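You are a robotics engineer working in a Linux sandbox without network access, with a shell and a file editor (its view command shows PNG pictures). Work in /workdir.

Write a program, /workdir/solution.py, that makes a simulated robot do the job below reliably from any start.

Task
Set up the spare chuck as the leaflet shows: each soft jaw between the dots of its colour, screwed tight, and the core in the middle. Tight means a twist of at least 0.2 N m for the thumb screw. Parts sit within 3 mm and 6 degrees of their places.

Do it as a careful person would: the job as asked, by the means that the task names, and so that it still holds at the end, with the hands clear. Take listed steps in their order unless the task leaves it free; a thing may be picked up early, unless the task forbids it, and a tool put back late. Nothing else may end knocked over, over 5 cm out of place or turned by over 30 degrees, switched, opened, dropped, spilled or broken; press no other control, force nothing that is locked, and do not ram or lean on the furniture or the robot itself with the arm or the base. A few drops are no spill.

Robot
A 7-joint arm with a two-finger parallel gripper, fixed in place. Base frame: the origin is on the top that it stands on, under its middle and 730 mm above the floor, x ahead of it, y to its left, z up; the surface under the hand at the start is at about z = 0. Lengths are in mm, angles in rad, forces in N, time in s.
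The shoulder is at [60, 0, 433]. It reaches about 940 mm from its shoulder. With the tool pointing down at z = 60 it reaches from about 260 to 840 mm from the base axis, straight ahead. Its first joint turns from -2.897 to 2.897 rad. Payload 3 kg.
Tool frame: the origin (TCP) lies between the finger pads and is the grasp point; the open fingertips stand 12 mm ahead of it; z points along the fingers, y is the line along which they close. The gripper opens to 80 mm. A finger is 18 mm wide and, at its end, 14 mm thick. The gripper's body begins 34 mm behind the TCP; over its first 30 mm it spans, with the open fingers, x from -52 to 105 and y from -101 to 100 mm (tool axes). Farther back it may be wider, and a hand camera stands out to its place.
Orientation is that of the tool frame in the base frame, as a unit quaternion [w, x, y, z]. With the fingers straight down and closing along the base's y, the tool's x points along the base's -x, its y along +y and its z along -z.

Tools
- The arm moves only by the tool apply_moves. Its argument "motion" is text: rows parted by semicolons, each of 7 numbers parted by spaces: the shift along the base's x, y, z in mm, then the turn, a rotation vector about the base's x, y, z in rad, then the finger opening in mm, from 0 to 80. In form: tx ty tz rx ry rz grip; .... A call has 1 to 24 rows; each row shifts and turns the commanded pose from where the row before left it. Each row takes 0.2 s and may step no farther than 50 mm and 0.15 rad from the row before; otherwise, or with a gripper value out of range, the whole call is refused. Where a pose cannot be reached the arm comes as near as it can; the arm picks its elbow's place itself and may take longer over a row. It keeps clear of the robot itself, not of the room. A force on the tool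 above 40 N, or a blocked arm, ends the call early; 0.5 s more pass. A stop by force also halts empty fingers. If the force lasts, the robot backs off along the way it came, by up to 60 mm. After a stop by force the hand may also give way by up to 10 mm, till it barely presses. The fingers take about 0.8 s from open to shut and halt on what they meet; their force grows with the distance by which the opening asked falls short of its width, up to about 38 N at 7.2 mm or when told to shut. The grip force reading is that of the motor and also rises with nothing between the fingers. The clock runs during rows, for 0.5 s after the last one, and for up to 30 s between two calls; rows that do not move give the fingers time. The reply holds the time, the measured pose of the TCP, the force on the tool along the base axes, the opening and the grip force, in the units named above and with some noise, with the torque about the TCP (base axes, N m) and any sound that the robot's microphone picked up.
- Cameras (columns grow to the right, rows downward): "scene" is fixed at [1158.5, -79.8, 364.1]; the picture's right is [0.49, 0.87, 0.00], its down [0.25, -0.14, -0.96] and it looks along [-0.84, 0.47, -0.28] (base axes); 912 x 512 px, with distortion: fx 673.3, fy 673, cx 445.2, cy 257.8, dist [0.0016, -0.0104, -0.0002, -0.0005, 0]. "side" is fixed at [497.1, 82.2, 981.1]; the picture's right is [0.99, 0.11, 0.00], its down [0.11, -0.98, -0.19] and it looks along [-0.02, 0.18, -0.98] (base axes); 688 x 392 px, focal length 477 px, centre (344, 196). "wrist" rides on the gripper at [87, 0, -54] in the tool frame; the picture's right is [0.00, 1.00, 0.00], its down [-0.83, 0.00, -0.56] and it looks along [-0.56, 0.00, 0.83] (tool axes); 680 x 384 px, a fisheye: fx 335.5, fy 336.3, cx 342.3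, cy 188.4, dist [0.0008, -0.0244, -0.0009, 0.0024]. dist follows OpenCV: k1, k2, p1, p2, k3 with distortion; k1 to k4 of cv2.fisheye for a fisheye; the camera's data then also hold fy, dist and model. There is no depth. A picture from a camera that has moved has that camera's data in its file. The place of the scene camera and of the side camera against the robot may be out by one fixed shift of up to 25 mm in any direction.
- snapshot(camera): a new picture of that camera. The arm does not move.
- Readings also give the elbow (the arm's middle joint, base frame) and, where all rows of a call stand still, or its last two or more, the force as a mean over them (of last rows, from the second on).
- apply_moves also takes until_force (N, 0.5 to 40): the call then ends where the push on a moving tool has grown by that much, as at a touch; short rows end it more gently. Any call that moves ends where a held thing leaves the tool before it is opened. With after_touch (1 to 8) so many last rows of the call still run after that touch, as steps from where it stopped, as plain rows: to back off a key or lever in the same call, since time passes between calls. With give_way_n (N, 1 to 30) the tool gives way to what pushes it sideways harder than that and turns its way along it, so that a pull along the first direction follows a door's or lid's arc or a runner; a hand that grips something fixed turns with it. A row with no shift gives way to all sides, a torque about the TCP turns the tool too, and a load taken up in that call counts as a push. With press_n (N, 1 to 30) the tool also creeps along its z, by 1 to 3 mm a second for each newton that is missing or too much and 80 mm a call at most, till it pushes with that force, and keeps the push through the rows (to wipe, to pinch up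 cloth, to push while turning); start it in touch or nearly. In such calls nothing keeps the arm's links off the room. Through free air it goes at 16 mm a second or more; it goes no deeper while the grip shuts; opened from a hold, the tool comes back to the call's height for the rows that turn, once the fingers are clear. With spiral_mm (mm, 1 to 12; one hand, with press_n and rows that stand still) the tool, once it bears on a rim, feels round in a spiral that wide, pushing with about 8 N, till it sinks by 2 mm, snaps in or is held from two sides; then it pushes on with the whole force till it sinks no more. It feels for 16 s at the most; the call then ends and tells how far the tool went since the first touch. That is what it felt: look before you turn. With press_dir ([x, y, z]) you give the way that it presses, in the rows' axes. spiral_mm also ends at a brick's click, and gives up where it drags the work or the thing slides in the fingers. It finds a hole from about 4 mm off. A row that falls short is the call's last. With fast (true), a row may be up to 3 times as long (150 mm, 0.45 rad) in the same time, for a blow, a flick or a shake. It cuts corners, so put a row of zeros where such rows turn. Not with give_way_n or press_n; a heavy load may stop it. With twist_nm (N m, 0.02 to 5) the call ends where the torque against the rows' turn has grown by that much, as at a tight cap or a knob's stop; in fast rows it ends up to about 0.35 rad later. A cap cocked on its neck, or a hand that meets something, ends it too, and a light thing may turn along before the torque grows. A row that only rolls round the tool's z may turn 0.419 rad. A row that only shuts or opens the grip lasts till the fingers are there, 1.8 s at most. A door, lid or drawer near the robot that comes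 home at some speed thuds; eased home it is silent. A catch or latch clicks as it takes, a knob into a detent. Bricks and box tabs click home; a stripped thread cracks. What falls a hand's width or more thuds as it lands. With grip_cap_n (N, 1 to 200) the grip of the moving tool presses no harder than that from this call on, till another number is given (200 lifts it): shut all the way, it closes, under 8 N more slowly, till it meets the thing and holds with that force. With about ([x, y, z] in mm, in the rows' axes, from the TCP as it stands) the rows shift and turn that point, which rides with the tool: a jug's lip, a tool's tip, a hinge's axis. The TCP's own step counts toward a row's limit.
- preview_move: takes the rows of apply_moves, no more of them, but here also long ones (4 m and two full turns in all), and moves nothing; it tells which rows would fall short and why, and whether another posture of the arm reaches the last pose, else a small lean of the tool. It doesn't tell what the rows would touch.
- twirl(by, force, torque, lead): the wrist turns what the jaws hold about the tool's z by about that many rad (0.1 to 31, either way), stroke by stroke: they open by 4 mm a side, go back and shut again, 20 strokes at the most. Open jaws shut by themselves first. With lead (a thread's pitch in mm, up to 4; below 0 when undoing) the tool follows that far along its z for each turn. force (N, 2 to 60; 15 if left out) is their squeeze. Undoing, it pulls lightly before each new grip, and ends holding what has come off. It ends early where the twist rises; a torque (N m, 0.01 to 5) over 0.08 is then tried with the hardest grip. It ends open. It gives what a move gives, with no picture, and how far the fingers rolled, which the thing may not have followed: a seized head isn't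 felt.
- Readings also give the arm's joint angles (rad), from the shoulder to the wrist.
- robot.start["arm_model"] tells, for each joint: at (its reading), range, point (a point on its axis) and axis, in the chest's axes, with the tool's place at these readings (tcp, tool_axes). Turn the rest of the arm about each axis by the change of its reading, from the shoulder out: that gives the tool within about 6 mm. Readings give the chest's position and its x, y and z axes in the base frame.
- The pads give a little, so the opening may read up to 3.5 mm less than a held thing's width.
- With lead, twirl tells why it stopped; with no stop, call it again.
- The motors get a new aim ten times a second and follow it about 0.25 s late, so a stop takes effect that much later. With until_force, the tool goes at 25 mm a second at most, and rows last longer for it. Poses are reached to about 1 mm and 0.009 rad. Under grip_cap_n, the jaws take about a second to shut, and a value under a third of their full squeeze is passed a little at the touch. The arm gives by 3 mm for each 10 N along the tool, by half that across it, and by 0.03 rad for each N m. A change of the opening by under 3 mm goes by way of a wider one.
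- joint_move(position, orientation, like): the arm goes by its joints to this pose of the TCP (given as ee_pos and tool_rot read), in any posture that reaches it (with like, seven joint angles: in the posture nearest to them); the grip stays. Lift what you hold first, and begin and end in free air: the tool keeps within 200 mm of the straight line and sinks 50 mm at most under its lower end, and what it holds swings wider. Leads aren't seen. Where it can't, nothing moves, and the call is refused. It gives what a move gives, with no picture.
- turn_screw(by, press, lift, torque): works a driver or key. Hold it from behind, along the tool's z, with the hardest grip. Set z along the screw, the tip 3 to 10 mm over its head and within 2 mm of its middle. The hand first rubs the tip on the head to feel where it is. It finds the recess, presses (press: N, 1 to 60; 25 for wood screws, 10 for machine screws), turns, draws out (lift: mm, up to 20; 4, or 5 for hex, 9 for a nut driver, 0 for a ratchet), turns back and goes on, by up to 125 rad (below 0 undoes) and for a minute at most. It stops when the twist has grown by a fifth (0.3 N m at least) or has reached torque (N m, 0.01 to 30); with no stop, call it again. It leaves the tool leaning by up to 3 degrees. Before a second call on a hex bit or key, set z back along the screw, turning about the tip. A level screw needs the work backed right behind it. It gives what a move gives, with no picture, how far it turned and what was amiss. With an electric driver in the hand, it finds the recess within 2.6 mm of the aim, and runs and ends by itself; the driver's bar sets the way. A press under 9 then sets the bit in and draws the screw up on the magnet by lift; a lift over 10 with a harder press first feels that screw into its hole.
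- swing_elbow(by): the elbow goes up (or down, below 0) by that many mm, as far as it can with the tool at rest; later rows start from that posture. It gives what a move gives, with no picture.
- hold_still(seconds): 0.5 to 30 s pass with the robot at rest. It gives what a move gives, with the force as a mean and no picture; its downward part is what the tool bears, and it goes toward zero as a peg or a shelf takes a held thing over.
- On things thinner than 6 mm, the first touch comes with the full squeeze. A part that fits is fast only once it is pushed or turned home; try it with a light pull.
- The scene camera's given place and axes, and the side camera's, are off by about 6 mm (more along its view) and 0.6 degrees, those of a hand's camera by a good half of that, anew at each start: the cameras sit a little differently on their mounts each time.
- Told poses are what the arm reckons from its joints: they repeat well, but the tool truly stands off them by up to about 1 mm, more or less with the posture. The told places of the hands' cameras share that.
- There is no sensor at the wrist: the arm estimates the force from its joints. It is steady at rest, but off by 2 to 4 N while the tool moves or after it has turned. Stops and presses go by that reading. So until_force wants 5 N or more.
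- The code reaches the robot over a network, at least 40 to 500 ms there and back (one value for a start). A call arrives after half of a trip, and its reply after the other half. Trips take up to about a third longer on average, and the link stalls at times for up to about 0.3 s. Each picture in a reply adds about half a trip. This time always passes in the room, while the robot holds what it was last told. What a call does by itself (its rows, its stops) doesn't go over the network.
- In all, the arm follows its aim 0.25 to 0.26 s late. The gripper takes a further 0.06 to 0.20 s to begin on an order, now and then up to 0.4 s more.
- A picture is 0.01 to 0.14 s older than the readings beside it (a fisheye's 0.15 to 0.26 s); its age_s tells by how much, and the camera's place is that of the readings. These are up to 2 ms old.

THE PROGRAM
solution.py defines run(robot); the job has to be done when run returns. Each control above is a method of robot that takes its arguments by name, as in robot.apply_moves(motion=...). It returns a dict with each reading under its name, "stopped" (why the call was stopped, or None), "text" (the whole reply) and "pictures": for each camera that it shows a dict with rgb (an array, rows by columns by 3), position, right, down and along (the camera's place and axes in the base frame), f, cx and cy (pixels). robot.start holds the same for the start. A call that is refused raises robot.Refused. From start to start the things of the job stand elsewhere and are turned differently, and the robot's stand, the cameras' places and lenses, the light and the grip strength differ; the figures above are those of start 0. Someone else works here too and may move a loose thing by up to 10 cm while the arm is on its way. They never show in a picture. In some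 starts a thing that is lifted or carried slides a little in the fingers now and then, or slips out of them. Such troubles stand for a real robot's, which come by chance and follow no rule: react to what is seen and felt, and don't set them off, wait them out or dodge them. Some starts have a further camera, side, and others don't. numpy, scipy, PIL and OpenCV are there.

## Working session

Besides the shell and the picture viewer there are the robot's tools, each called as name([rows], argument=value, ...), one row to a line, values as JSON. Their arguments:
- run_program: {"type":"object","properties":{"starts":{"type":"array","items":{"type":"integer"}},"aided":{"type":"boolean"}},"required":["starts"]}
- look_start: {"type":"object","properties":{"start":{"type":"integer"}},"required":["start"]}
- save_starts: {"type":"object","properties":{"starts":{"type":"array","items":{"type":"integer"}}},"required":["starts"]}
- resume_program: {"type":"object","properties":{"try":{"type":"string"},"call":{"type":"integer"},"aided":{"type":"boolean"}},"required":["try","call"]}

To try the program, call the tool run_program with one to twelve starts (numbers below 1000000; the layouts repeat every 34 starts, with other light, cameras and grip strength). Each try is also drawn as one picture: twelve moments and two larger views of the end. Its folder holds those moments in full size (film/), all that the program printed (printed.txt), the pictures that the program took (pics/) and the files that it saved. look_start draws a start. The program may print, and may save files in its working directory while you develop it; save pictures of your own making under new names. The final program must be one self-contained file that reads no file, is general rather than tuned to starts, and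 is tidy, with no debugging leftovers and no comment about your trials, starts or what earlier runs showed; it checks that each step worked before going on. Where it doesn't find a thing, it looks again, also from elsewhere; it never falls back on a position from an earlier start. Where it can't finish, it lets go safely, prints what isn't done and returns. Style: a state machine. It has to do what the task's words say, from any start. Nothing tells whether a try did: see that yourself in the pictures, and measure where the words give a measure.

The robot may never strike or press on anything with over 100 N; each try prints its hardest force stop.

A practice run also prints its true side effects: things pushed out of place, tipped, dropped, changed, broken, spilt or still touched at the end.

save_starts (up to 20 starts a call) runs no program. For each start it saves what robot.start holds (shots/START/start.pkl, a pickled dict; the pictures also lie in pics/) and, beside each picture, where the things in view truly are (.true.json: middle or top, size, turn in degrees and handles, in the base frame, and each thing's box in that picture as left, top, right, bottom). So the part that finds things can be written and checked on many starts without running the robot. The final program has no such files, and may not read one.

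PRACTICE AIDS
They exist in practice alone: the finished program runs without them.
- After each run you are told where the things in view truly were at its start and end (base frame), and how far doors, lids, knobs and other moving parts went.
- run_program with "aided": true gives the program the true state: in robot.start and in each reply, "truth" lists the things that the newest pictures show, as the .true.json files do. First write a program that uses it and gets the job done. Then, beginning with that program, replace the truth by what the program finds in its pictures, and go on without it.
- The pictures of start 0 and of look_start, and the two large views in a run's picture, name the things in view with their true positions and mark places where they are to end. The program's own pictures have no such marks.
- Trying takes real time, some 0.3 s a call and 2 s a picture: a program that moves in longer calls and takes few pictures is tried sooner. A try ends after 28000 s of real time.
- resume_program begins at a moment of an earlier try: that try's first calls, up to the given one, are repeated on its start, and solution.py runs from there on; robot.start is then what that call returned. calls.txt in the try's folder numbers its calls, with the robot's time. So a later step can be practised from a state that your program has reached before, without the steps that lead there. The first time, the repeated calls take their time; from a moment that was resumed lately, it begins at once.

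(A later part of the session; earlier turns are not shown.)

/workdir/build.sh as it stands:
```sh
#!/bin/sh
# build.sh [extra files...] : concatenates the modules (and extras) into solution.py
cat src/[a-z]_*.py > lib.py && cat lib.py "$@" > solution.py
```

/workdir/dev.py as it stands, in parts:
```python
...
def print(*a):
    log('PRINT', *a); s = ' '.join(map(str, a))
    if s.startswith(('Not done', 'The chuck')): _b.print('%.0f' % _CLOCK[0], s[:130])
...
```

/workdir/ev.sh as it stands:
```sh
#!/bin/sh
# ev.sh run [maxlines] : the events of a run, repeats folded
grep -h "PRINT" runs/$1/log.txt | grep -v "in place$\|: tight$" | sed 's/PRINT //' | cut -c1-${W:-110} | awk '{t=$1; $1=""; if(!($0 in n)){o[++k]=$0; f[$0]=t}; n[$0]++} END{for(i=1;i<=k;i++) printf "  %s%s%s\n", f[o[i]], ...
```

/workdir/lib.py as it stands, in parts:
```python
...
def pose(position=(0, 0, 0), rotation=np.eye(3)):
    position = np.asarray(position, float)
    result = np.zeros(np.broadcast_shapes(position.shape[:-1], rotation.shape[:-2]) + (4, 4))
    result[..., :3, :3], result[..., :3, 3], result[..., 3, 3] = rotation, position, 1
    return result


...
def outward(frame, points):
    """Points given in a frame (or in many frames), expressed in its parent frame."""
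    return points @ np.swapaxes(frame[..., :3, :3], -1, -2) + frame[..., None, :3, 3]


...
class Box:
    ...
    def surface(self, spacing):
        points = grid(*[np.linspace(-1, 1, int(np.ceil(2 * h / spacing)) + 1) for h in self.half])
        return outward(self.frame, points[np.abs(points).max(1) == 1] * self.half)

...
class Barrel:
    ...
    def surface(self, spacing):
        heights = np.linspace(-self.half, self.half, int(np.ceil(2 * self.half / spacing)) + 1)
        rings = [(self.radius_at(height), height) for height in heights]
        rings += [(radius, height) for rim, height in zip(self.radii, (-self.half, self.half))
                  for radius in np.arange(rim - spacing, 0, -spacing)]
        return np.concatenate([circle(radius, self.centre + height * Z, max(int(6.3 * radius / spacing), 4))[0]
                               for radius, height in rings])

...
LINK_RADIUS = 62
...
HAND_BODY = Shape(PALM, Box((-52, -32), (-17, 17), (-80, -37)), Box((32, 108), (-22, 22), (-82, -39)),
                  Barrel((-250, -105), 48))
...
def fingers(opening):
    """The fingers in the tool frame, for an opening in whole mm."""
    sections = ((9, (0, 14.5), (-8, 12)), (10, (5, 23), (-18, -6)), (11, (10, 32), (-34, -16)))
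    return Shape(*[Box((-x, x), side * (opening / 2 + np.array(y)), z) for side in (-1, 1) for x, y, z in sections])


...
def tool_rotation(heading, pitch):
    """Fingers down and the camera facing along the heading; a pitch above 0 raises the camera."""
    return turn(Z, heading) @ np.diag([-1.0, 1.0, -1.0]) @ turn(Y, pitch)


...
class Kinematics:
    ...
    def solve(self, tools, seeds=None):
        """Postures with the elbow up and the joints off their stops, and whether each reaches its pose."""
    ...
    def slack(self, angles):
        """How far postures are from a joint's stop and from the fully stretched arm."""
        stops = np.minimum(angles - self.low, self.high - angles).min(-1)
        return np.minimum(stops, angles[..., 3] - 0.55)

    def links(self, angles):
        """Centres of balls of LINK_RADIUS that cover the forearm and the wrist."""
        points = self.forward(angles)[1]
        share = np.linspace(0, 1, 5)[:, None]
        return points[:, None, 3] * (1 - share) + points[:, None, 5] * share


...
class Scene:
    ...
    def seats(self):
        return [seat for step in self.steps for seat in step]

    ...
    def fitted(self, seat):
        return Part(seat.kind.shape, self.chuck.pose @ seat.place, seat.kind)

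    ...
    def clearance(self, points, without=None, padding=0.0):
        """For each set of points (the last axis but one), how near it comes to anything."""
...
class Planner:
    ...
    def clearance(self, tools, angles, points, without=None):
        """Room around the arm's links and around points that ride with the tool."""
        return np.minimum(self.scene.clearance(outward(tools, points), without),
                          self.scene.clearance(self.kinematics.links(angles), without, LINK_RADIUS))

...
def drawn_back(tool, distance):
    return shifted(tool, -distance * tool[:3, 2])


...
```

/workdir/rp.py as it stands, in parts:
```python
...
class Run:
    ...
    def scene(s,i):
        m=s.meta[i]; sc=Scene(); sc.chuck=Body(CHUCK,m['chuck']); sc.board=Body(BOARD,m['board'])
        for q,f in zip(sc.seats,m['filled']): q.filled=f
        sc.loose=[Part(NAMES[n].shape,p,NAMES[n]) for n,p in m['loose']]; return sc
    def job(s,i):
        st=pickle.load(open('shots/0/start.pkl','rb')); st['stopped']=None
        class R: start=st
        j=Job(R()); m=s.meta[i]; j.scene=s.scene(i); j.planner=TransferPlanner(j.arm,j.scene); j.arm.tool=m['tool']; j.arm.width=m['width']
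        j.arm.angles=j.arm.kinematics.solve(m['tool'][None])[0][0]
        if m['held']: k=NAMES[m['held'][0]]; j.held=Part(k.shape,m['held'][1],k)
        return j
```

run_program(starts=[0,1,4,9,15,22,7,19,21,23,24,25], aided=true)

```text
start 0: the program ran to its end; ended at 1745 s after 1185 calls; force stops 0; side effects: none; picture: runs/018_start0/film.png
truly, at the start (base frame, mm): depth stop middle [714.0, 424.0, 28.0], turned 119.0 degrees; tenon block middle [434.0, 145.0, 11.0], turned -151.0 degrees; red soft jaw middle [222.0, 347.0, 20.0], turned -126.0 degrees; tenon block middle [105.0, 332.0, 19.0], turned -16.0 degrees; yellow soft jaw middle [170.0, 348.0, 20.0], turned 90.0 degrees; tenon block middle [294.0, 138.0, 6.0], turned -10.0 degrees; blue soft jaw middle [343.0, 366.0, 20.0], turned 67.0 degrees; round mould core middle [740.0, 370.0, 35.0], turned 0.0 degrees; thumb screw middle [640.0, 250.0, 33.0], turned 0.0 degrees; thumb screw middle [705.0, 250.0, 33.0], turned 0.0 degrees; thumb screw middle [770.0, 250.0, 33.0], turned 0.0 degrees; spare chuck middle [470.0, 290.0, 35.0], turned 0.0 degrees; chuck kit board middle [470.0, 320.0, 21.0], turned 0.0 degrees
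truly, at the end (base frame, mm): depth stop middle [470.0, 290.0, 52.0], turned -152.0 degrees; tenon block middle [502.0, 272.0, 63.0], turned 60.0 degrees; red soft jaw middle [222.0, 347.0, 20.0], turned -126.0 degrees; tenon block middle [470.0, 327.0, 63.0], turned -180.0 degrees; yellow soft jaw middle [170.0, 348.0, 20.0], turned 90.0 degrees; tenon block middle [245.0, 411.0, 14.0], turned -30.0 degrees; blue soft jaw middle [343.0, 366.0, 20.0], turned 67.0 degrees; round mould core middle [740.0, 370.0, 35.0], turned 0.0 degrees; thumb screw middle [640.0, 250.0, 33.0], turned 0.0 degrees; thumb screw middle [705.0, 250.0, 33.0], turned 0.0 degrees; thumb screw middle [770.0, 250.0, 33.0], turned 0.0 degrees; chuck leaflet middle [455.0, 592.0, 133.0], turned 0.0 degrees; spare chuck middle [470.0, 290.0, 35.0], turned 0.0 degrees; chuck kit board middle [470.0, 320.0, 21.0], turned 0.0 degrees
1745 Not done: tenon block at yellow, red soft jaw, yellow soft jaw, blue soft jaw, thumb screw at red, thumb screw at yellow, thumb sc

start 1: the program ran to its end; ended at 1240 s after 490 calls; force stops 0; side effects: none; picture: runs/018_start1/film.png
truly, at the start (base frame, mm): depth stop middle [426.0, 118.0, 28.0], turned 133.0 degrees; tenon block middle [414.0, 333.0, 19.0], turned 81.0 degrees; red soft jaw middle [348.0, 665.0, 20.0], turned 0.0 degrees; tenon block middle [297.0, 542.0, 19.0], turned -24.0 degrees; yellow soft jaw middle [348.0, 730.0, 20.0], turned 0.0 degrees; tenon block middle [380.0, 772.0, 19.0], turned 94.0 degrees; blue soft jaw middle [331.0, 601.0, 20.0], turned -147.0 degrees; round mould core middle [370.0, 160.0, 35.0], turned -90.0 degrees; thumb screw middle [250.0, 260.0, 33.0], turned -90.0 degrees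; thumb screw middle [266.0, 193.0, 33.0], turned -81.0 degrees; thumb screw middle [250.0, 130.0, 33.0], turned -90.0 degrees; spare chuck middle [290.0, 430.0, 35.0], turned -90.0 degrees; chuck kit board middle [320.0, 430.0, 21.0], turned -90.0 degrees
truly, at the end (base frame, mm): depth stop middle [290.0, 430.0, 52.0], turned 177.0 degrees; tenon block middle [272.0, 398.0, 63.0], turned 150.0 degrees; red soft jaw middle [339.0, 430.0, 74.0], turned -1.0 degrees; tenon block middle [272.0, 462.0, 63.0], turned -150.0 degrees; yellow soft jaw middle [265.0, 472.0, 74.0], turned 122.0 degrees; tenon block middle [327.0, 430.0, 63.0], turned 180.0 degrees; blue soft jaw middle [266.0, 387.0, 74.0], turned -120.0 degrees; round mould core middle [290.0, 430.0, 98.0], turned -30.0 degrees; thumb screw middle [351.0, 430.0, 77.0], turned -152.0 degrees; thumb screw middle [260.0, 483.0, 77.0], turned -100.0 degrees; thumb screw middle [260.0, 377.0, 77.0], turned 8.0 degrees; spare chuck middle [290.0, 430.0, 35.0], turned -90.0 degrees; chuck kit board middle [320.0, 430.0, 21.0], turned -90.0 degrees; chuck leaflet middle [592.0, 475.0, 133.0], turned -90.0 degrees
1240 The chuck is set up.

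start 4: the program ran to its end; ended at 1202 s after 526 calls; force stops 0; side effects: none; picture: runs/018_start4/film.png
truly, at the start (base frame, mm): depth stop middle [798.0, 389.0, 28.0], turned 108.0 degrees; tenon block middle [373.0, 354.0, 19.0], turned -65.0 degrees; red soft jaw middle [235.0, 348.0, 20.0], turned 90.0 degrees; tenon block middle [489.0, 416.0, 19.0], turned 53.0 degrees; yellow soft jaw middle [99.0, 332.0, 20.0], turned 143.0 degrees; tenon block middle [73.0, 227.0, 19.0], turned -169.0 degrees; blue soft jaw middle [295.0, 335.0, 20.0], turned 31.0 degrees; round mould core middle [740.0, 370.0, 35.0], turned 0.0 degrees; thumb screw middle [640.0, 250.0, 33.0], turned 0.0 degrees; thumb screw middle [705.0, 250.0, 33.0], turned 0.0 degrees; thumb screw middle [770.0, 250.0, 33.0], turned 0.0 degrees; spare chuck middle [470.0, 290.0, 35.0], turned 0.0 degrees; chuck kit board middle [470.0, 320.0, 21.0], turned 0.0 degrees
truly, at the end (base frame, mm): depth stop middle [470.0, 289.0, 52.0], turned -132.0 degrees; tenon block middle [437.0, 271.0, 63.0], turned 30.0 degrees; red soft jaw middle [471.0, 338.0, 74.0], turned 90.0 degrees; tenon block middle [502.0, 270.0, 63.0], turned 150.0 degrees; yellow soft jaw middle [427.0, 265.0, 74.0], turned -150.0 degrees; blue soft jaw middle [513.0, 264.0, 74.0], turned -30.0 degrees; round mould core middle [470.0, 289.0, 98.0], turned 3.0 degrees; thumb screw middle [470.0, 350.0, 77.0], turned -48.0 degrees; thumb screw middle [417.0, 259.0, 77.0], turned 23.0 degrees; thumb screw middle [523.0, 259.0, 77.0], turned 7.0 degrees; spare chuck middle [470.0, 289.0, 35.0], turned 0.0 degrees; chuck kit board middle [470.0, 320.0, 21.0], turned 0.0 degrees; chuck leaflet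 middle [470.0, 593.0, 133.0], turned 0.0 degrees
1202 The chuck is set up.

start 9: the program ran to its end; ended at 400 s after 195 calls; force stops 0; side effects: none; picture: runs/018_start9/film.png
truly, at the start (base frame, mm): depth stop middle [560.0, 446.0, 28.0], turned -178.0 degrees; tenon block middle [230.0, 139.0, 6.0], turned 139.0 degrees; red soft jaw middle [235.0, 348.0, 20.0], turned 90.0 degrees; tenon block middle [303.0, 444.0, 19.0], turned -64.0 degrees; yellow soft jaw middle [76.0, 360.0, 20.0], turned -91.0 degrees; tenon block middle [273.0, 263.0, 19.0], turned 115.0 degrees; blue soft jaw middle [318.0, 336.0, 20.0], turned -39.0 degrees; round mould core middle [740.0, 370.0, 35.0], turned 0.0 degrees; thumb screw middle [640.0, 250.0, 33.0], turned 0.0 degrees; thumb screw middle [705.0, 250.0, 33.0], turned 0.0 degrees; thumb screw middle [770.0, 250.0, 33.0], turned 0.0 degrees; spare chuck middle [470.0, 290.0, 35.0], turned 0.0 degrees; chuck kit board middle [470.0, 320.0, 21.0], turned 0.0 degrees
truly, at the end (base frame, mm): depth stop middle [470.0, 290.0, 52.0], turned 177.0 degrees; tenon block middle [230.0, 139.0, 6.0], turned 139.0 degrees; red soft jaw middle [235.0, 348.0, 20.0], turned 90.0 degrees; tenon block middle [438.0, 271.0, 63.0], turned 30.0 degrees; yellow soft jaw middle [76.0, 360.0, 20.0], turned -91.0 degrees; tenon block middle [502.0, 271.0, 63.0], turned 59.0 degrees; blue soft jaw middle [318.0, 336.0, 20.0], turned -39.0 degrees; round mould core middle [740.0, 370.0, 35.0], turned 0.0 degrees; thumb screw middle [640.0, 250.0, 33.0], turned 0.0 degrees; thumb screw middle [705.0, 250.0, 33.0], turned 0.0 degrees; thumb screw middle [770.0, 250.0, 33.0], turned 0.0 degrees; spare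 chuck middle [470.0, 290.0, 35.0], turned 0.0 degrees; chuck kit board middle [470.0, 320.0, 21.0], turned 0.0 degrees
400 Not done: tenon block at red, red soft jaw, yellow soft jaw, blue soft jaw, thumb screw at red, thumb screw at yellow, thumb screw

start 15: the program ran to its end; ended at 1687 s after 852 calls; force stops 0; side effects: none; picture: runs/018_start15/film.png
truly, at the start (base frame, mm): depth stop middle [590.0, 412.0, 28.0], turned -44.0 degrees; tenon block middle [74.0, 222.0, 19.0], turned 41.0 degrees; red soft jaw middle [233.0, 361.0, 20.0], turned 128.0 degrees; tenon block middle [320.0, 137.0, 6.0], turned -91.0 degrees; yellow soft jaw middle [75.0, 339.0, 20.0], turned 47.0 degrees; tenon block middle [413.0, 440.0, 19.0], turned 97.0 degrees; blue soft jaw middle [300.0, 348.0, 20.0], turned 90.0 degrees; round mould core middle [740.0, 370.0, 35.0], turned 0.0 degrees; thumb screw middle [640.0, 250.0, 33.0], turned 0.0 degrees; thumb screw middle [705.0, 250.0, 33.0], turned 0.0 degrees; thumb screw middle [770.0, 250.0, 33.0], turned 0.0 degrees; spare chuck middle [470.0, 290.0, 35.0], turned 0.0 degrees; chuck kit board middle [470.0, 320.0, 21.0], turned 0.0 degrees; chuck leaflet middle [490.0, 603.0, 133.0], turned 0.0 degrees
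truly, at the end (base frame, mm): depth stop middle [470.0, 290.0, 52.0], turned -66.0 degrees; tenon block middle [127.0, 211.0, 19.0], turned 40.0 degrees; red soft jaw middle [233.0, 361.0, 20.0], turned 128.0 degrees; tenon block middle [502.0, 271.0, 63.0], turned -30.0 degrees; yellow soft jaw middle [75.0, 339.0, 20.0], turned 47.0 degrees; tenon block middle [438.0, 271.0, 63.0], turned -150.0 degrees; blue soft jaw middle [300.0, 348.0, 20.0], turned 90.0 degrees; round mould core middle [740.0, 370.0, 35.0], turned 0.0 degrees; thumb screw middle [640.0, 250.0, 33.0], turned 0.0 degrees; thumb screw middle [705.0, 250.0, 33.0], turned 0.0 degrees; thumb screw middle [770.0, 250.0, 33.0], turned 0.0 degrees; spare chuck middle [470.0, 290.0, 35.0], turned 0.0 degrees; chuck kit board middle [470.0, 320.0, 21.0], turned 0.0 degrees
1687 Not done: tenon block at red, red soft jaw, yellow soft jaw, blue soft jaw, thumb screw at red, thumb screw at yellow, thumb screw

start 22: the program ran to its end; ended at 1419 s after 649 calls; force stops 0; side effects: none; picture: runs/018_start22/film.png
truly, at the start (base frame, mm): depth stop middle [771.0, 236.0, 28.0], turned 165.0 degrees; tenon block middle [265.0, -21.0, 19.0], turned 170.0 degrees; red soft jaw middle [335.0, 148.0, 20.0], turned 90.0 degrees; tenon block middle [473.0, 66.0, 19.0], turned 119.0 degrees; yellow soft jaw middle [281.0, 135.0, 20.0], turned 138.0 degrees; tenon block middle [363.0, 259.0, 19.0], turned -119.0 degrees; blue soft jaw middle [423.0, 137.0, 20.0], turned 24.0 degrees; round mould core middle [827.0, 161.0, 35.0], turned 132.0 degrees; thumb screw middle [740.0, 50.0, 33.0], turned 0.0 degrees; thumb screw middle [795.0, -84.0, 9.0], turned -7.0 degrees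; thumb screw middle [870.0, 50.0, 33.0], turned 0.0 degrees; spare chuck middle [570.0, 90.0, 35.0], turned 0.0 degrees; chuck kit board middle [570.0, 120.0, 21.0], turned 0.0 degrees
truly, at the end (base frame, mm): depth stop middle [570.0, 90.0, 52.0], turned 163.0 degrees; tenon block middle [538.0, 71.0, 63.0], turned -150.0 degrees; red soft jaw middle [570.0, 139.0, 74.0], turned 91.0 degrees; tenon block middle [602.0, 71.0, 63.0], turned -120.0 degrees; yellow soft jaw middle [527.0, 66.0, 74.0], turned -150.0 degrees; tenon block middle [570.0, 127.0, 63.0], turned -90.0 degrees; blue soft jaw middle [613.0, 65.0, 74.0], turned -31.0 degrees; round mould core middle [570.0, 88.0, 98.0], turned 36.0 degrees; thumb screw middle [570.0, 151.0, 77.0], turned -65.0 degrees; thumb screw middle [623.0, 59.0, 77.0], turned -30.0 degrees; thumb screw middle [517.0, 60.0, 77.0], turned 50.0 degrees; spare chuck middle [570.0, 90.0, 35.0], turned 0.0 degrees; chuck kit board middle [570.0, 120.0, 21.0], turned 0.0 degrees; chuck leaflet middle [570.0, 393.0, 133.0], turned 0.0 degrees
1419 The chuck is set up.

start 7: the program ran to its end; ended at 301 s after 166 calls; force stops 0; side effects: none; picture: runs/018_start7/film.png
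truly, at the start (base frame, mm): depth stop middle [599.0, 367.0, 28.0], turned 121.0 degrees; tenon block middle [365.0, 226.0, 19.0], turned 175.0 degrees; red soft jaw middle [234.0, 363.0, 20.0], turned 139.0 degrees; tenon block middle [405.0, 426.0, 19.0], turned 44.0 degrees; yellow soft jaw middle [102.0, 355.0, 20.0], turned -170.0 degrees; tenon block middle [89.0, 247.0, 19.0], turned 40.0 degrees; blue soft jaw middle [320.0, 355.0, 20.0], turned -29.0 degrees; round mould core middle [754.0, 383.0, 35.0], turned -23.0 degrees; thumb screw middle [640.0, 250.0, 33.0], turned 0.0 degrees; thumb screw middle [705.0, 250.0, 33.0], turned 0.0 degrees; thumb screw middle [770.0, 250.0, 33.0], turned 0.0 degrees; chuck leaflet middle [474.0, 595.0, 133.0], turned -1.0 degrees
truly, at the end (base frame, mm): depth stop middle [523.0, 462.0, 21.0], turned -36.0 degrees; tenon block middle [365.0, 226.0, 19.0], turned 175.0 degrees; red soft jaw middle [234.0, 363.0, 20.0], turned 140.0 degrees; tenon block middle [405.0, 426.0, 19.0], turned 44.0 degrees; yellow soft jaw middle [102.0, 355.0, 20.0], turned -170.0 degrees; tenon block middle [89.0, 247.0, 19.0], turned 40.0 degrees; blue soft jaw middle [320.0, 355.0, 20.0], turned -29.0 degrees; round mould core middle [754.0, 383.0, 35.0], turned -23.0 degrees; thumb screw middle [640.0, 250.0, 33.0], turned 0.0 degrees; thumb screw middle [705.0, 250.0, 33.0], turned 0.0 degrees; thumb screw middle [770.0, 250.0, 33.0], turned 0.0 degrees; chuck leaflet middle [474.0, 595.0, 133.0], turned -1.0 degrees; spare chuck middle [470.0, 290.0, 35.0], turned 0.0 degrees; chuck kit board middle [470.0, 320.0, 21.0], turned 0.0 degrees
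301 Not done: depth stop, tenon block at red, tenon block at yellow, tenon block at blue, red soft jaw, yellow soft jaw, blue soft jaw

start 19: the program ran to its end; ended at 1284 s after 725 calls; force stops 0; side effects: none; picture: runs/018_start19/film.png
truly, at the start (base frame, mm): depth stop middle [336.0, -131.0, 28.0], turned -52.0 degrees; tenon block middle [449.0, 186.0, 19.0], turned -79.0 degrees; red soft jaw middle [633.0, 144.0, 20.0], turned -57.0 degrees; tenon block middle [492.0, -86.0, 19.0], turned -67.0 degrees; yellow soft jaw middle [748.0, 251.0, 20.0], turned 175.0 degrees; tenon block middle [578.0, -13.0, 19.0], turned -74.0 degrees; blue soft jaw middle [582.0, 103.0, 20.0], turned 118.0 degrees; round mould core middle [304.0, -219.0, 35.0], turned -135.0 degrees; thumb screw middle [290.0, -64.0, 33.0], turned -135.0 degrees; thumb screw middle [244.0, -110.0, 33.0], turned -135.0 degrees; thumb screw middle [198.0, -156.0, 33.0], turned -135.0 degrees; spare chuck middle [438.0, 28.0, 35.0], turned -135.0 degrees; chuck kit board middle [460.0, 7.0, 21.0], turned -135.0 degrees
truly, at the end (base frame, mm): depth stop middle [438.0, 28.0, 52.0], turned -25.0 degrees; tenon block middle [402.0, 18.0, 63.0], turned -75.0 degrees; red soft jaw middle [473.0, -6.0, 74.0], turned -45.0 degrees; tenon block middle [465.0, 2.0, 63.0], turned -45.0 degrees; yellow soft jaw middle [451.0, 75.0, 74.0], turned 75.0 degrees; tenon block middle [447.0, 63.0, 63.0], turned -15.0 degrees; blue soft jaw middle [391.0, 15.0, 74.0], turned -165.0 degrees; round mould core middle [304.0, -219.0, 35.0], turned -135.0 degrees; thumb screw middle [379.0, 12.0, 84.0], turned -62.0 degrees; thumb screw middle [481.0, -15.0, 77.0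], turned 87.0 degrees; thumb screw middle [454.0, 87.0, 77.0], turned -123.0 degrees; spare chuck middle [438.0, 28.0, 35.0], turned -135.0 degrees; chuck kit board middle [460.0, 7.0, 21.0], turned -135.0 degrees; chuck leaflet middle [652.0, -186.0, 133.0], turned -135.0 degrees
1284 Not done: thumb screw at blue (not tight), core

start 21: the program ran to its end; ended at 1274 s after 592 calls; force stops 0; side effects: none; picture: runs/018_start21/film.png
truly, at the start (base frame, mm): depth stop middle [417.0, 89.0, 28.0], turned 42.0 degrees; tenon block middle [273.0, 527.0, 19.0], turned 140.0 degrees; red soft jaw middle [330.0, 680.0, 20.0], turned 23.0 degrees; tenon block middle [381.0, 533.0, 19.0], turned -84.0 degrees; yellow soft jaw middle [343.0, 766.0, 20.0], turned -125.0 degrees; tenon block middle [186.0, 718.0, 19.0], turned 133.0 degrees; blue soft jaw middle [348.0, 600.0, 20.0], turned 0.0 degrees; round mould core middle [369.0, 175.0, 35.0], turned -148.0 degrees; thumb screw middle [250.0, 260.0, 33.0], turned -90.0 degrees; thumb screw middle [232.0, 209.0, 33.0], turned -156.0 degrees; thumb screw middle [250.0, 130.0, 33.0], turned -90.0 degrees; spare chuck middle [290.0, 430.0, 35.0], turned -90.0 degrees; chuck kit board middle [320.0, 430.0, 21.0], turned -90.0 degrees
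truly, at the end (base frame, mm): depth stop middle [290.0, 429.0, 52.0], turned 128.0 degrees; tenon block middle [272.0, 462.0, 63.0], turned -150.0 degrees; red soft jaw middle [339.0, 430.0, 74.0], turned 1.0 degrees; tenon block middle [327.0, 430.0, 63.0], turned -180.0 degrees; yellow soft jaw middle [266.0, 472.0, 74.0], turned 120.0 degrees; tenon block middle [272.0, 398.0, 63.0], turned 150.0 degrees; blue soft jaw middle [266.0, 387.0, 74.0], turned -120.0 degrees; round mould core middle [290.0, 430.0, 98.0], turned -88.0 degrees; thumb screw middle [260.0, 377.0, 77.0], turned -141.0 degrees; thumb screw middle [351.0, 430.0, 77.0], turned 156.0 degrees; thumb screw middle [260.0, 483.0, 77.0], turned -172.0 degrees; spare chuck middle [290.0, 430.0, 35.0], turned -90.0 degrees; chuck kit board middle [320.0, 430.0, 21.0], turned -90.0 degrees; chuck leaflet middle [597.0, 416.0, 133.0], turned -91.0 degrees
1274 The chuck is set up.

start 23: the program ran to its end; ended at 1147 s after 482 calls; force stops 0; side effects: none; picture: runs/018_start23/film.png
truly, at the start (base frame, mm): depth stop middle [320.0, 79.0, 28.0], turned 78.0 degrees; tenon block middle [181.0, 282.0, 19.0], turned 101.0 degrees; red soft jaw middle [331.0, 672.0, 20.0], turned -9.0 degrees; tenon block middle [404.0, 608.0, 19.0], turned 176.0 degrees; yellow soft jaw middle [335.0, 777.0, 20.0], turned 74.0 degrees; tenon block middle [225.0, 814.0, 19.0], turned -165.0 degrees; blue soft jaw middle [338.0, 572.0, 20.0], turned -164.0 degrees; round mould core middle [373.0, 179.0, 35.0], turned 22.0 degrees; thumb screw middle [250.0, 260.0, 33.0], turned -90.0 degrees; thumb screw middle [250.0, 195.0, 33.0], turned -90.0 degrees; thumb screw middle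 [250.0, 130.0, 33.0], turned -90.0 degrees; spare chuck middle [290.0, 430.0, 35.0], turned -90.0 degrees; chuck kit board middle [320.0, 430.0, 21.0], turned -90.0 degrees
truly, at the end (base frame, mm): depth stop middle [290.0, 430.0, 52.0], turned 107.0 degrees; tenon block middle [271.0, 398.0, 63.0], turned 150.0 degrees; red soft jaw middle [339.0, 429.0, 74.0], turned 0.0 degrees; tenon block middle [272.0, 461.0, 63.0], turned -150.0 degrees; yellow soft jaw middle [266.0, 472.0, 74.0], turned 120.0 degrees; tenon block middle [327.0, 429.0, 63.0], turned 90.0 degrees; blue soft jaw middle [265.0, 387.0, 74.0], turned -120.0 degrees; round mould core middle [290.0, 429.0, 98.0], turned 54.0 degrees; thumb screw middle [351.0, 429.0, 77.0], turned -130.0 degrees; thumb screw middle [260.0, 482.0, 77.0], turned -62.0 degrees; thumb screw middle [259.0, 377.0, 77.0], turned 9.0 degrees; spare chuck middle [290.0, 430.0, 35.0], turned -90.0 degrees; chuck kit board middle [320.0, 430.0, 21.0], turned -90.0 degrees; chuck leaflet middle [593.0, 430.0, 133.0], turned -90.0 degrees
1146 The chuck is set up.

start 24: the program ran to its end; ended at 1229 s after 695 calls; force stops 0; side effects: none; picture: runs/018_start24/film.png
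truly, at the start (base frame, mm): depth stop middle [240.0, -243.0, 28.0], turned 141.0 degrees; tenon block middle [678.0, 283.0, 19.0], turned -93.0 degrees; red soft jaw middle [646.0, 153.0, 20.0], turned -45.0 degrees; tenon block middle [718.0, 117.0, 19.0], turned -175.0 degrees; yellow soft jaw middle [754.0, 263.0, 20.0], turned 161.0 degrees; tenon block middle [478.0, 276.0, 11.0], turned 168.0 degrees; blue soft jaw middle [597.0, 84.0, 20.0], turned -59.0 degrees; round mould core middle [304.0, -219.0, 35.0], turned -135.0 degrees; thumb screw middle [290.0, -64.0, 33.0], turned -135.0 degrees; thumb screw middle [244.0, -110.0, 33.0], turned -135.0 degrees; thumb screw middle [198.0, -156.0, 33.0], turned -135.0 degrees; chuck leaflet middle [671.0, -175.0, 133.0], turned -135.0 degrees; lens cloth middle [128.0, -428.0, 20.0], its own corners [[212.0, -470.0, 1.0], [120.0, -445.0, 1.0], [23.0, -340.0, 1.0], [145.0, -395.0, 31.0]], 16% lying open; chuck kit board middle [460.0, 7.0, 21.0], turned -135.0 degrees; spare chuck middle [438.0, 28.0, 35.0], turned -135.0 degrees
truly, at the end (base frame, mm): depth stop middle [438.0, 28.0, 52.0], turned -131.0 degrees; tenon block middle [464.0, 1.0, 63.0], turned -46.0 degrees; red soft jaw middle [473.0, -8.0, 74.0], turned -46.0 degrees; tenon block middle [447.0, 63.0, 63.0], turned -15.0 degrees; yellow soft jaw middle [450.0, 75.0, 74.0], turned 74.0 degrees; tenon block middle [402.0, 18.0, 63.0], turned -165.0 degrees; blue soft jaw middle [390.0, 15.0, 74.0], turned -165.0 degrees; round mould core middle [304.0, -219.0, 35.0], turned -135.0 degrees; thumb screw middle [481.0, -15.0, 77.0], turned 69.0 degrees; thumb screw middle [454.0, 87.0, 77.0], turned -126.0 degrees; thumb screw middle [379.0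, 12.0, 84.0], turned 167.0 degrees; spare chuck middle [438.0, 28.0, 35.0], turned -135.0 degrees; chuck kit board middle [460.0, 7.0, 21.0], turned -135.0 degrees; chuck leaflet middle [671.0, -175.0, 133.0], turned -135.0 degrees
1229 Not done: thumb screw at blue (not tight), core

start 25: the program ran to its end; ended at 1273 s after 717 calls; force stops 0; side effects: none; picture: runs/018_start25/film.png
truly, at the start (base frame, mm): depth stop middle [354.0, -174.0, 28.0], turned -107.0 degrees; tenon block middle [648.0, 0.0, 19.0], turned 31.0 degrees; red soft jaw middle [650.0, 163.0, 20.0], turned -152.0 degrees; tenon block middle [552.0, 168.0, 19.0], turned 80.0 degrees; yellow soft jaw middle [692.0, 199.0, 20.0], turned -45.0 degrees; tenon block middle [748.0, 238.0, 19.0], turned -4.0 degrees; blue soft jaw middle [583.0, 73.0, 20.0], turned 79.0 degrees; round mould core middle [304.0, -219.0, 35.0], turned -135.0 degrees; thumb screw middle [290.0, -64.0, 33.0], turned -135.0 degrees; thumb screw middle [244.0, -110.0, 33.0], turned -135.0 degrees; thumb screw middle [198.0, -156.0, 33.0], turned -135.0 degrees; chuck leaflet middle [652.0, -186.0, 133.0], turned -135.0 degrees; spare chuck middle [438.0, 28.0, 35.0], turned -135.0 degrees; chuck kit board middle [460.0, 7.0, 21.0], turned -135.0 degrees
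truly, at the end (base frame, mm): depth stop middle [438.0, 29.0, 52.0], turned -109.0 degrees; tenon block middle [403.0, 19.0, 63.0], turned 105.0 degrees; red soft jaw middle [474.0, -7.0, 74.0], turned -45.0 degrees; tenon block middle [464.0, 2.0, 63.0], turned 45.0 degrees; yellow soft jaw middle [451.0, 75.0, 74.0], turned 74.0 degrees; tenon block middle [448.0, 64.0, 63.0], turned -105.0 degrees; blue soft jaw middle [391.0, 16.0, 74.0], turned -164.0 degrees; round mould core middle [304.0, -219.0, 35.0], turned -135.0 degrees; thumb screw middle [379.0, 12.0, 84.0], turned -110.0 degrees; thumb screw middle [481.0, -15.0, 77.0], turned 99.0 degrees; thumb screw middle [454.0, 87.0, 77.0], turned -111.0 degrees; spare chuck middle [438.0, 28.0, 35.0], turned -135.0 degrees; chuck kit board middle [460.0, 7.0, 21.0], turned -135.0 degrees; chuck leaflet middle [652.0, -186.0, 133.0], turned -135.0 degrees
1273 Not done: thumb screw at blue (not tight), core
```

```bash
cd /workdir; for r in 0 1 4 9 15 22 7 19 21 23 24 25; do echo == $r; W=120 ./ev.sh 018_start$r 9; done
```

```text
== 0
  110 insert: a move was stopped: the held thing left the tool; the commanded pose is now the measured one
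  371 set_down: a move was stopped: the held thing left the tool; the commanded pose is now the measured one
  460 pick: the fingers are 0 mm apart, not on the tenon block
  721 the tenon block has slid in the fingers x4
  1745 Not done: tenon block at yellow, red soft jaw, yellow soft jaw, blue soft jaw, thumb screw at red, thumb screw at y
== 1
  214 approach: the tenon block is not seen where it was
  918 insert: the thumb screw at yellow does not go in
  1175 final_check: the camera cannot be brought to the chuck
  1178 take_stock: the camera cannot be brought to the chuck x28
  1240 The chuck is set up.
== 4
  178 approach: the tenon block is not seen where it was
  234 the tenon block has slid in the fingers
  234 insert: the tenon block cannot be put in its place as it is held
  433 insert: the thumb screw at yellow does not go in
  1154 final_check: the camera cannot be brought to the chuck
  1156 take_stock: the camera cannot be brought to the chuck x27
  1202 The chuck is set up.
== 9
  181 choose: no way to take the tenon block as it was seen x10
  400 Not done: tenon block at red, red soft jaw, yellow soft jaw, blue soft jaw, thumb screw at red, thumb screw at yello
== 15
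  194 pick: the fingers are 15 mm apart, not on the tenon block
  250 pick: the fingers are 0 mm apart, not on the tenon block
  284 choose: no way to take the tenon block as it was seen x2
  500 approach: the tenon block is not seen where it was x4
  1679 search: no tenon block is to be found
  1687 Not done: tenon block at red, red soft jaw, yellow soft jaw, blue soft jaw, thumb screw at red, thumb screw at yell
== 22
  176 pick: the fingers are 0 mm apart, not on the tenon block
  363 the thumb screw has slid in the fingers x2
  369 insert: the thumb screw at yellow does not go in x7
  423 insert: the thumb screw at yellow did not go in
  688 pick: lifting was stopped: stopped in row 1: the held thing left the tool; the commanded pose is now the measured on
  1372 final_check: the camera cannot be brought to the chuck
  1374 take_stock: the camera cannot be brought to the chuck x26
  1419 The chuck is set up.
== 7
  72 pick: the fingers are 0 mm apart, not on the depth stop
  102 choose: no way to take the depth stop as it was seen x10
  301 Not done: depth stop, tenon block at red, tenon block at yellow, tenon block at blue, red soft jaw, yellow soft jaw,
== 19
  136 approach: the tenon block is not seen where it was
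  172 insert: a move was stopped: the held thing left the tool; the commanded pose is now the measured one
  874 tighten: the thumb screw at blue is out of reach x28
  1284 Not done: thumb screw at blue (not tight), core
== 21
  773 approach: the thumb screw is not seen where it was
  889 search: a move was stopped: the arm was blocked (arm near the robot's body); the commanded pose is now the measured
  1226 final_check: the camera cannot be brought to the chuck
  1228 take_stock: the camera cannot be brought to the chuck x27
  1274 The chuck is set up.
== 23
  1090 final_check: the camera cannot be brought to the chuck
  1092 take_stock: the camera cannot be brought to the chuck x29
  1146 The chuck is set up.
== 24
  806 tighten: the thumb screw at blue is out of reach x30
  1229 Not done: thumb screw at blue (not tight), core
== 25
  107 pick: the fingers are 0 mm apart, not on the tenon block
  861 tighten: the thumb screw at blue is out of reach x29
  1273 Not done: thumb screw at blue (not tight), core
```

```bash
cd /workdir; export OMP_NUM_THREADS=1 OPENBLAS_NUM_THREADS=1; ./build.sh; cat > t22.py <<'E'
from rp import *
r=Run('018_start24'); j=r.job(len(r.meta)-1); seat=j.scene.seats[9]; print(seat.name,[ (p.kind.name,p.position) for p in j.scene.loose])
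head=j.scene.fitted(seat).position+31*Z; tools=pose(head,tool_rotation(np.arange(24)*np.pi/12,0)); K=j.arm.kinematics
q,ok=K.solve(tools); print(ok*1,K.slack(q)); print(q[::6])
print(j.planner.clearance(tools,q,HAND_BODY.surface(24)), j.scene.clearance(K.links(q),None,LINK_RADIUS))
print(j.scene.clearance(outward(tools,fingers(38).surface(9))))
E
timeout 200 python t22.py; echo; grep "plan \|PRINT\|note" runs/018_start7/log.txt | sed 's/PRINT //; s/cpu.*//; s/  */ /g' | cut -c1-170 | head -8;  awk '$1>=60 && $1<=80' runs/018_start7/log.txt | cut -c1-150; grep -B5 -A6 "arm was blocked" runs/018_start21/log.txt | cut -c1-210 | head -14
```

```text
thumb screw at blue [('core', array([ 304.11, -220.07,   34.5 ]))]
[1 1 1 1 1 1 1 1 1 1 1 1 1 1 1 1 1 1 1 1 1 1 1 1] [0.15 0.15 0.15 0.15 0.15 0.15 0.15 0.15 0.15 0.15 0.15 0.15 0.15 0.15 0.16 0.2  0.17 0.15 0.15 0.15 0.15 0.15 0.15 0.15]
[[ 0.03  0.34  0.    2.89  0.   -0.08  0.03]
 [ 0.03  0.34  0.    2.89  0.   -0.08 -1.54]
 [ 0.03  0.34  0.    2.89  0.   -0.08 -3.11]
 [ 0.03  0.34  0.    2.89  0.   -0.08  1.6 ]]
[41.13 41.13 41.13 41.13 41.   41.   41.   41.13 41.   41.   41.   41.13 41.13 41.13 41.13 41.13 41.   41.   41.   41.13 41.   41.   41.   41.13] [45. 45. 45. 45. 45. 45. 45. 45. 45. 45. 45. 45. 45. 45. 45. 45. 45. 45. 45. 45. 45. 45. 45. 45.]
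[6.75 6.75 6.75 6.75 6.75 6.75 6.75 6.75 6.75 6.75 6.75 6.75 6.75 6.75 6.75 6.75 6.75 6.75 6.75 6.75 6.75 6.75 6.75 6.75]

50 note depth [599. 366. 28.] up1.0 q0.86
50 note tenon [365. 226. 19.] up1.0 q0.86; tenon [405. 425. 19.] up1.0 q0.86; tenon [ 89. 247. 19.] up1.0 q0.58
50 note red s [234. 363. 20.] up1.0 q0.93
50 note yello [101. 354. 20.] up1.0 q0.93
50 note blue [320. 355. 20.] up1.0 q0.95
50 note thumb [705. 249. 33.] up1.0 q0.82; thumb [770. 250. 33.] up1.0 q0.82; thumb [640. 250. 33.] up1.0 q0.81
50 note core [754. 382. 34.] up1.0 q0.82
50 plan depth stop [598.85 366.46 28. ] up 1.00 pitch 0 place 0 depth stop rise 4.0 open 36 $1.0 
62     apply_moves  [758.3 400.1 217. ] F [-2.6 -0.9  2.4] Tz 0.32 w 35.4   
63     joint_move  [598.7 366.2 118.5] F [-5.5  0.5  0.3] Tz 0.18 w 35.4 [ 0.57  0.78  0.03  1.77 -0.04  0.59 -1.46]  
64     snap 14
64 STATE pick
66     apply_moves  [599.1 367.5  80.4] F [-3.6 -0.1  0.4] Tz 0.27 w 35.4   
66     apply_moves  [599.9 366.5  80.1] F [-4.2 -0.7  0.6] Tz 0.24 w 35.4   
67     apply_moves  [599.7 366.7  80.3] F [-4.7 -0.2 -0.3] Tz 0.09 w 35.4   
69     apply_moves {'until_force': 8} [599.  366.3  48.6] F [0.1 0.2 0.4] Tz 0.02 w 35.4   
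70     apply_moves  [599.1 366.5  49.1] F [-1.6 -0.1  1.2] Tz 0.08 w 24.1   
71     apply_moves  [599.  366.4  51.7] F [-1.2 -2.1 -2.3] Tz 0.06 w 24.1   
72     apply_moves  [600.2 366.6 103.1] F [-0.8 -0.8  0.6] Tz -0.12 w 0.0   
72 PRINT pick: the fingers are 0 mm apart, not on the depth stop
72 STATE recover
74     apply_moves  [600.4 366.7 103.2] F [-1.1 -1.1  0.3] Tz -0.1 w 29.9   
75     apply_moves  [599.6 366.4 230.4] F [ 0.3 -0.6 -0.9] Tz -0.03 w 29.9   
75 STATE take_stock
77     joint_move  [449.1 325.8 267.1] F [ 2.3 -0.5  0. ] Tz -0.02 w 29.9 [ 0.85  0.25  0.    2.21 -0.68  1.02 -0.78]  
78     snap 15
80     joint_move  [466.5 304.9 189.3] F [ 1.1 -0.8  0.5] Tz -0.01 w 29.9 [ 0.65  0.35  0.02  2.3  -0.34  0.6  -0.87]  
882     joint_move  [116.4 309.7 125.6] F [-2.9  1.4  2.1] Tz 0.16 w 35.3 [ 1.45  0.24  0.01  2.88  0.37  0.09 -3.09]  
883     joint_move  [ 15.1 337.2 125.8] F [-2.9  1.9  1.6] Tz 0.12 w 35.3 [ 1.76  0.29 -0.    2.88  0.16 -0.09 -3.12]  
884     joint_move  [-46.1 335.5 127.1] F [-2.8  1.6  1.3] Tz 0.07 w 35.3 [ 1.9   0.31  0.01  2.88  0.1  -0.17 -3.16]  
886     apply_moves  [-108.7  318.9  129.3] F [-1.7  1.6  1.6] Tz 0.02 w 35.3   
888     snap 69
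889     joint_move  [-105.5  321.   128.3] F [-2.3  1.1  1.4] Tz 0.05 w 35.3 [ 2.24  0.35 -0.29  2.86 -0.43 -0.26 -2.54]  the arm was blocked (arm near the robot's body); the commanded pose is now the measured 
889 PRINT search: a move was stopped: the arm was blocked (arm near the robot's body); the commanded pose is now the measured one
889 STATE recover
890     apply_moves  [-105.5  321.   128.2] F [-2.3  1.3  1.4] Tz 0.07 w 44.3   
891     apply_moves  [-105.5  320.9  185. ] F [-2.9  0.7  0.9] Tz 0.05 w 44.3   
891 STATE take_stock
894     joint_move  [254.6 408.3 266.9] F [-4.9  2.1  1.7] Tz -0.3 w 44.3 [ 1.4  -0.02 -0.33  2.64 -1.57  0.3  -1.1 ]  
895     snap 70
```

```bash
cd /workdir; export OMP_NUM_THREADS=1 OPENBLAS_NUM_THREADS=1; cat >> t22.py <<'E'
for z in (0,20,40,60,80): q,ok=K.solve(drawn_back(tools[0],z)[None]); print(z,ok,q,K.slack(q))
E
timeout 200 python t22.py | tail -5; for r in 0 15 22; do echo == $r; grep "plan \|PRINT" runs/018_start$r/log.txt | sed 's/PRINT //; s/cpu.*//; s/  */ /g; s/; the comm.*//; s/tenon block/ten/g; s/thumb screw/scr/g' | cut -c1-118 | head -30 | tail -28; done
```

```text
0 [ True] [[ 0.03  0.34  0.    2.89  0.   -0.08  0.03]] [0.15]
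20 [ True] [[ 0.03  0.24  0.    2.91  0.   -0.01  0.03]] [0.12]
40 [ True] [[ 0.03  0.15 -0.    2.93  0.    0.06  0.03]] [0.1]
60 [ True] [[ 0.03  0.05 -0.    2.95  0.    0.14  0.03]] [0.09]
80 [ True] [[ 0.03 -0.04 -0.    2.96  0.    0.22  0.03]] [0.07]
== 0
90 plan ten [294.15 138.6 5.75] up 0.00 pitch 40 place 50 ten at blue rise 5.0 open 22 $6.9 
110 insert: a move was stopped: the held thing left the tool
138 plan ten [433.32 145.03 10.7 ] up 1.00 pitch 0 place 0 ten at blue rise 0 open 22 $1.1 
177 ten at blue: in place
177 plan ten [105.37 332.49 18.7 ] up 1.00 pitch 0 place 0 ten at red rise 0 open 22 $1.3 
211 ten at red: in place
296 plan ten [749.2 77.92 5.75] up 0.00 pitch 0 place 0 None rise 0.0 open 22 $2.0 
343 plan ten [293.58 209.95 13.75] up 0.00 pitch 0 place 0 None rise 0.0 open 22 $3.1 
371 set_down: a move was stopped: the held thing left the tool
396 plan ten [297.15 209.46 13.75] up 0.00 pitch 0 place 0 None rise 0.0 open 22 $3.2 
445 plan ten [119.83 410.9 13.75] up 0.00 pitch 0 place 0 None rise 0.0 open 32 $2.1 
460 pick: the fingers are 0 mm apart, not on the ten
483 plan ten [119.39 410.88 13.75] up 0.00 pitch 0 place 0 None rise 0.0 open 22 $2.1 
529 plan ten [295.84 212.1 13.75] up 0.00 pitch 0 place 0 None rise 0.0 open 22 $3.1 
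577 plan ten [270.05 237.23 13.75] up 0.00 pitch 0 place 0 None rise 0.0 open 22 $3.0 
623 plan ten [120.57 409.77 13.75] up 0.00 pitch 0 place 0 None rise 0.0 open 22 $1.7 
664 plan ten [119.87 410.95 13.75] up 0.00 pitch 0 place 0 None rise 0.0 open 22 $1.7 
703 plan ten [120.14 411.42 13.75] up 0.00 pitch 0 place 0 None rise 0.0 open 22 $1.7 
721 the ten has slid in the fingers
741 plan ten [120.93 410.86 13.75] up 0.00 pitch 0 place 0 None rise 0.0 open 22 $2.0 
790 plan ten [294.89 236.14 13.75] up 0.00 pitch -0 place 0 None rise 0.0 open 22 $2.5 
836 plan ten [120.43 410.98 13.75] up 0.00 pitch 0 place 0 None rise 0.0 open 22 $1.7 
872 plan ten [120.17 410.49 13.75] up 0.00 pitch -0 place 0 None rise 0.0 open 22 $1.7 
911 plan ten [120.25 412.18 13.75] up 0.00 pitch 0 place 0 None rise 0.0 open 22 $1.7 
947 plan ten [120.16 410.58 13.75] up 0.00 pitch 0 place 0 None rise 0.0 open 22 $1.7 
982 plan ten [119.62 410.79 13.75] up 0.00 pitch 0 place 0 None rise 0.0 open 22 $1.7 
1018 plan ten [120.27 410.04 13.75] up 0.00 pitch 0 place 0 None rise 0.0 open 22 $1.6 
1052 plan ten [120.27 410.74 13.75] up 0.00 pitch 0 place 0 None rise 0.0 open 22 $1.7 
== 15
51 plan depth stop [590.2 412.37 28. ] up 1.00 pitch 0 place 0 depth stop rise 4.0 open 36 $1.0 
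89 depth stop: in place
89 plan ten [320.14 137.67 5.75] up 0.00 pitch 40 place 50 ten at blue rise 5.0 open 22 $6.6 
126 ten at blue: in place
126 plan ten [413.35 440.39 18.7 ] up 1.00 pitch 0 place 0 ten at yellow rise 0 open 22 $0.8 
161 ten at yellow: in place
174 plan ten [ 75.42 222.19 18.7 ] up 1.00 pitch 55 place 55 ten at red rise 5.0 open 27 $10.8 
194 pick: the fingers are 15 mm apart, not on the ten
229 plan ten [ 75.56 221.82 18.7 ] up 1.00 pitch 55 place 55 ten at red rise 5.0 open 27 $11.6 
250 pick: the fingers are 0 mm apart, not on the ten
284 choose: no way to take the ten as it was seen
481 plan ten [616.87 350.19 18.7 ] up 1.00 pitch 20 place 20 ten at red rise 5.0 open 22 $5.3 
500 approach: the ten is not seen where it was
763 plan ten [673.47 389.35 13.75] up 0.00 pitch -10 place 10 None rise 0.0 open 37 $4.2 
783 approach: the ten is not seen where it was
1022 choose: no way to take the ten as it was seen
1245 plan ten [189.4 -26.17 10.7 ] up 1.00 pitch 50 place 50 ten at red rise 2.5 open 25 $10.7 
1267 approach: the ten is not seen where it was
1321 plan ten [639.99 404.38 13.75] up 0.00 pitch 0 place 0 None rise 0.0 open 37 $3.6 
1339 approach: the ten is not seen where it was
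1679 search: no ten is to be found
1687 Not done: ten at red, red soft jaw, yellow soft jaw, blue soft jaw, scr at red, scr at yellow, scr at blue, core
== 22
92 plan ten [473.37 66.4 18.7 ] up 1.00 pitch 0 place 0 ten at blue rise 0 open 22 $1.4 
126 ten at blue: in place
126 plan ten [363.23 259.43 18.7 ] up 1.00 pitch 0 place 0 ten at red rise 0 open 22 $0.9 
159 ten at red: in place
159 plan ten [265.62 -20.95 18.7 ] up 1.00 pitch 20 place 20 ten at yellow rise 2.5 open 22 $3.1 
176 pick: the fingers are 0 mm apart, not on the ten
205 plan ten [228.58 19.83 18.7 ] up 1.00 pitch 35 place 35 ten at yellow rise 5.0 open 22 $4.3 
240 ten at yellow: in place
240 plan red soft jaw [335.42 148.61 19.75] up 1.00 pitch 0 place 0 red soft jaw rise 0 open 36 $2.1 
275 red soft jaw: in place
275 plan yellow soft jaw [281.24 135.51 19.75] up 1.00 pitch 10 place 10 yellow soft jaw rise 0 open 36 $2.1 
311 yellow soft jaw: in place
311 plan blue soft jaw [423.43 137.91 19.75] up 1.00 pitch 0 place 0 blue soft jaw rise 0 open 36 $0.9 
342 blue soft jaw: in place
342 plan scr [796.13 -84.4 8.94] up 0.24 pitch 28 place 48 scr at yellow rise 6.5 open 36 $3.3 
363 the scr has slid in the fingers
369 insert: the scr at yellow does not go in
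377 insert: the scr at yellow does not go in
387 insert: the scr at yellow does not go in
395 insert: the scr at yellow does not go in
404 insert: the scr at yellow does not go in
413 insert: the scr at yellow does not go in
421 insert: the scr at yellow does not go in
423 insert: the scr at yellow did not go in
432 the scr has slid in the fingers
452 plan scr [421.61 185.41 16.94] up 0.24 pitch 28 place 48 scr at blue rise 6.5 open 36 $3.3 
492 scr at blue: in place
676 scr at blue: tight
```

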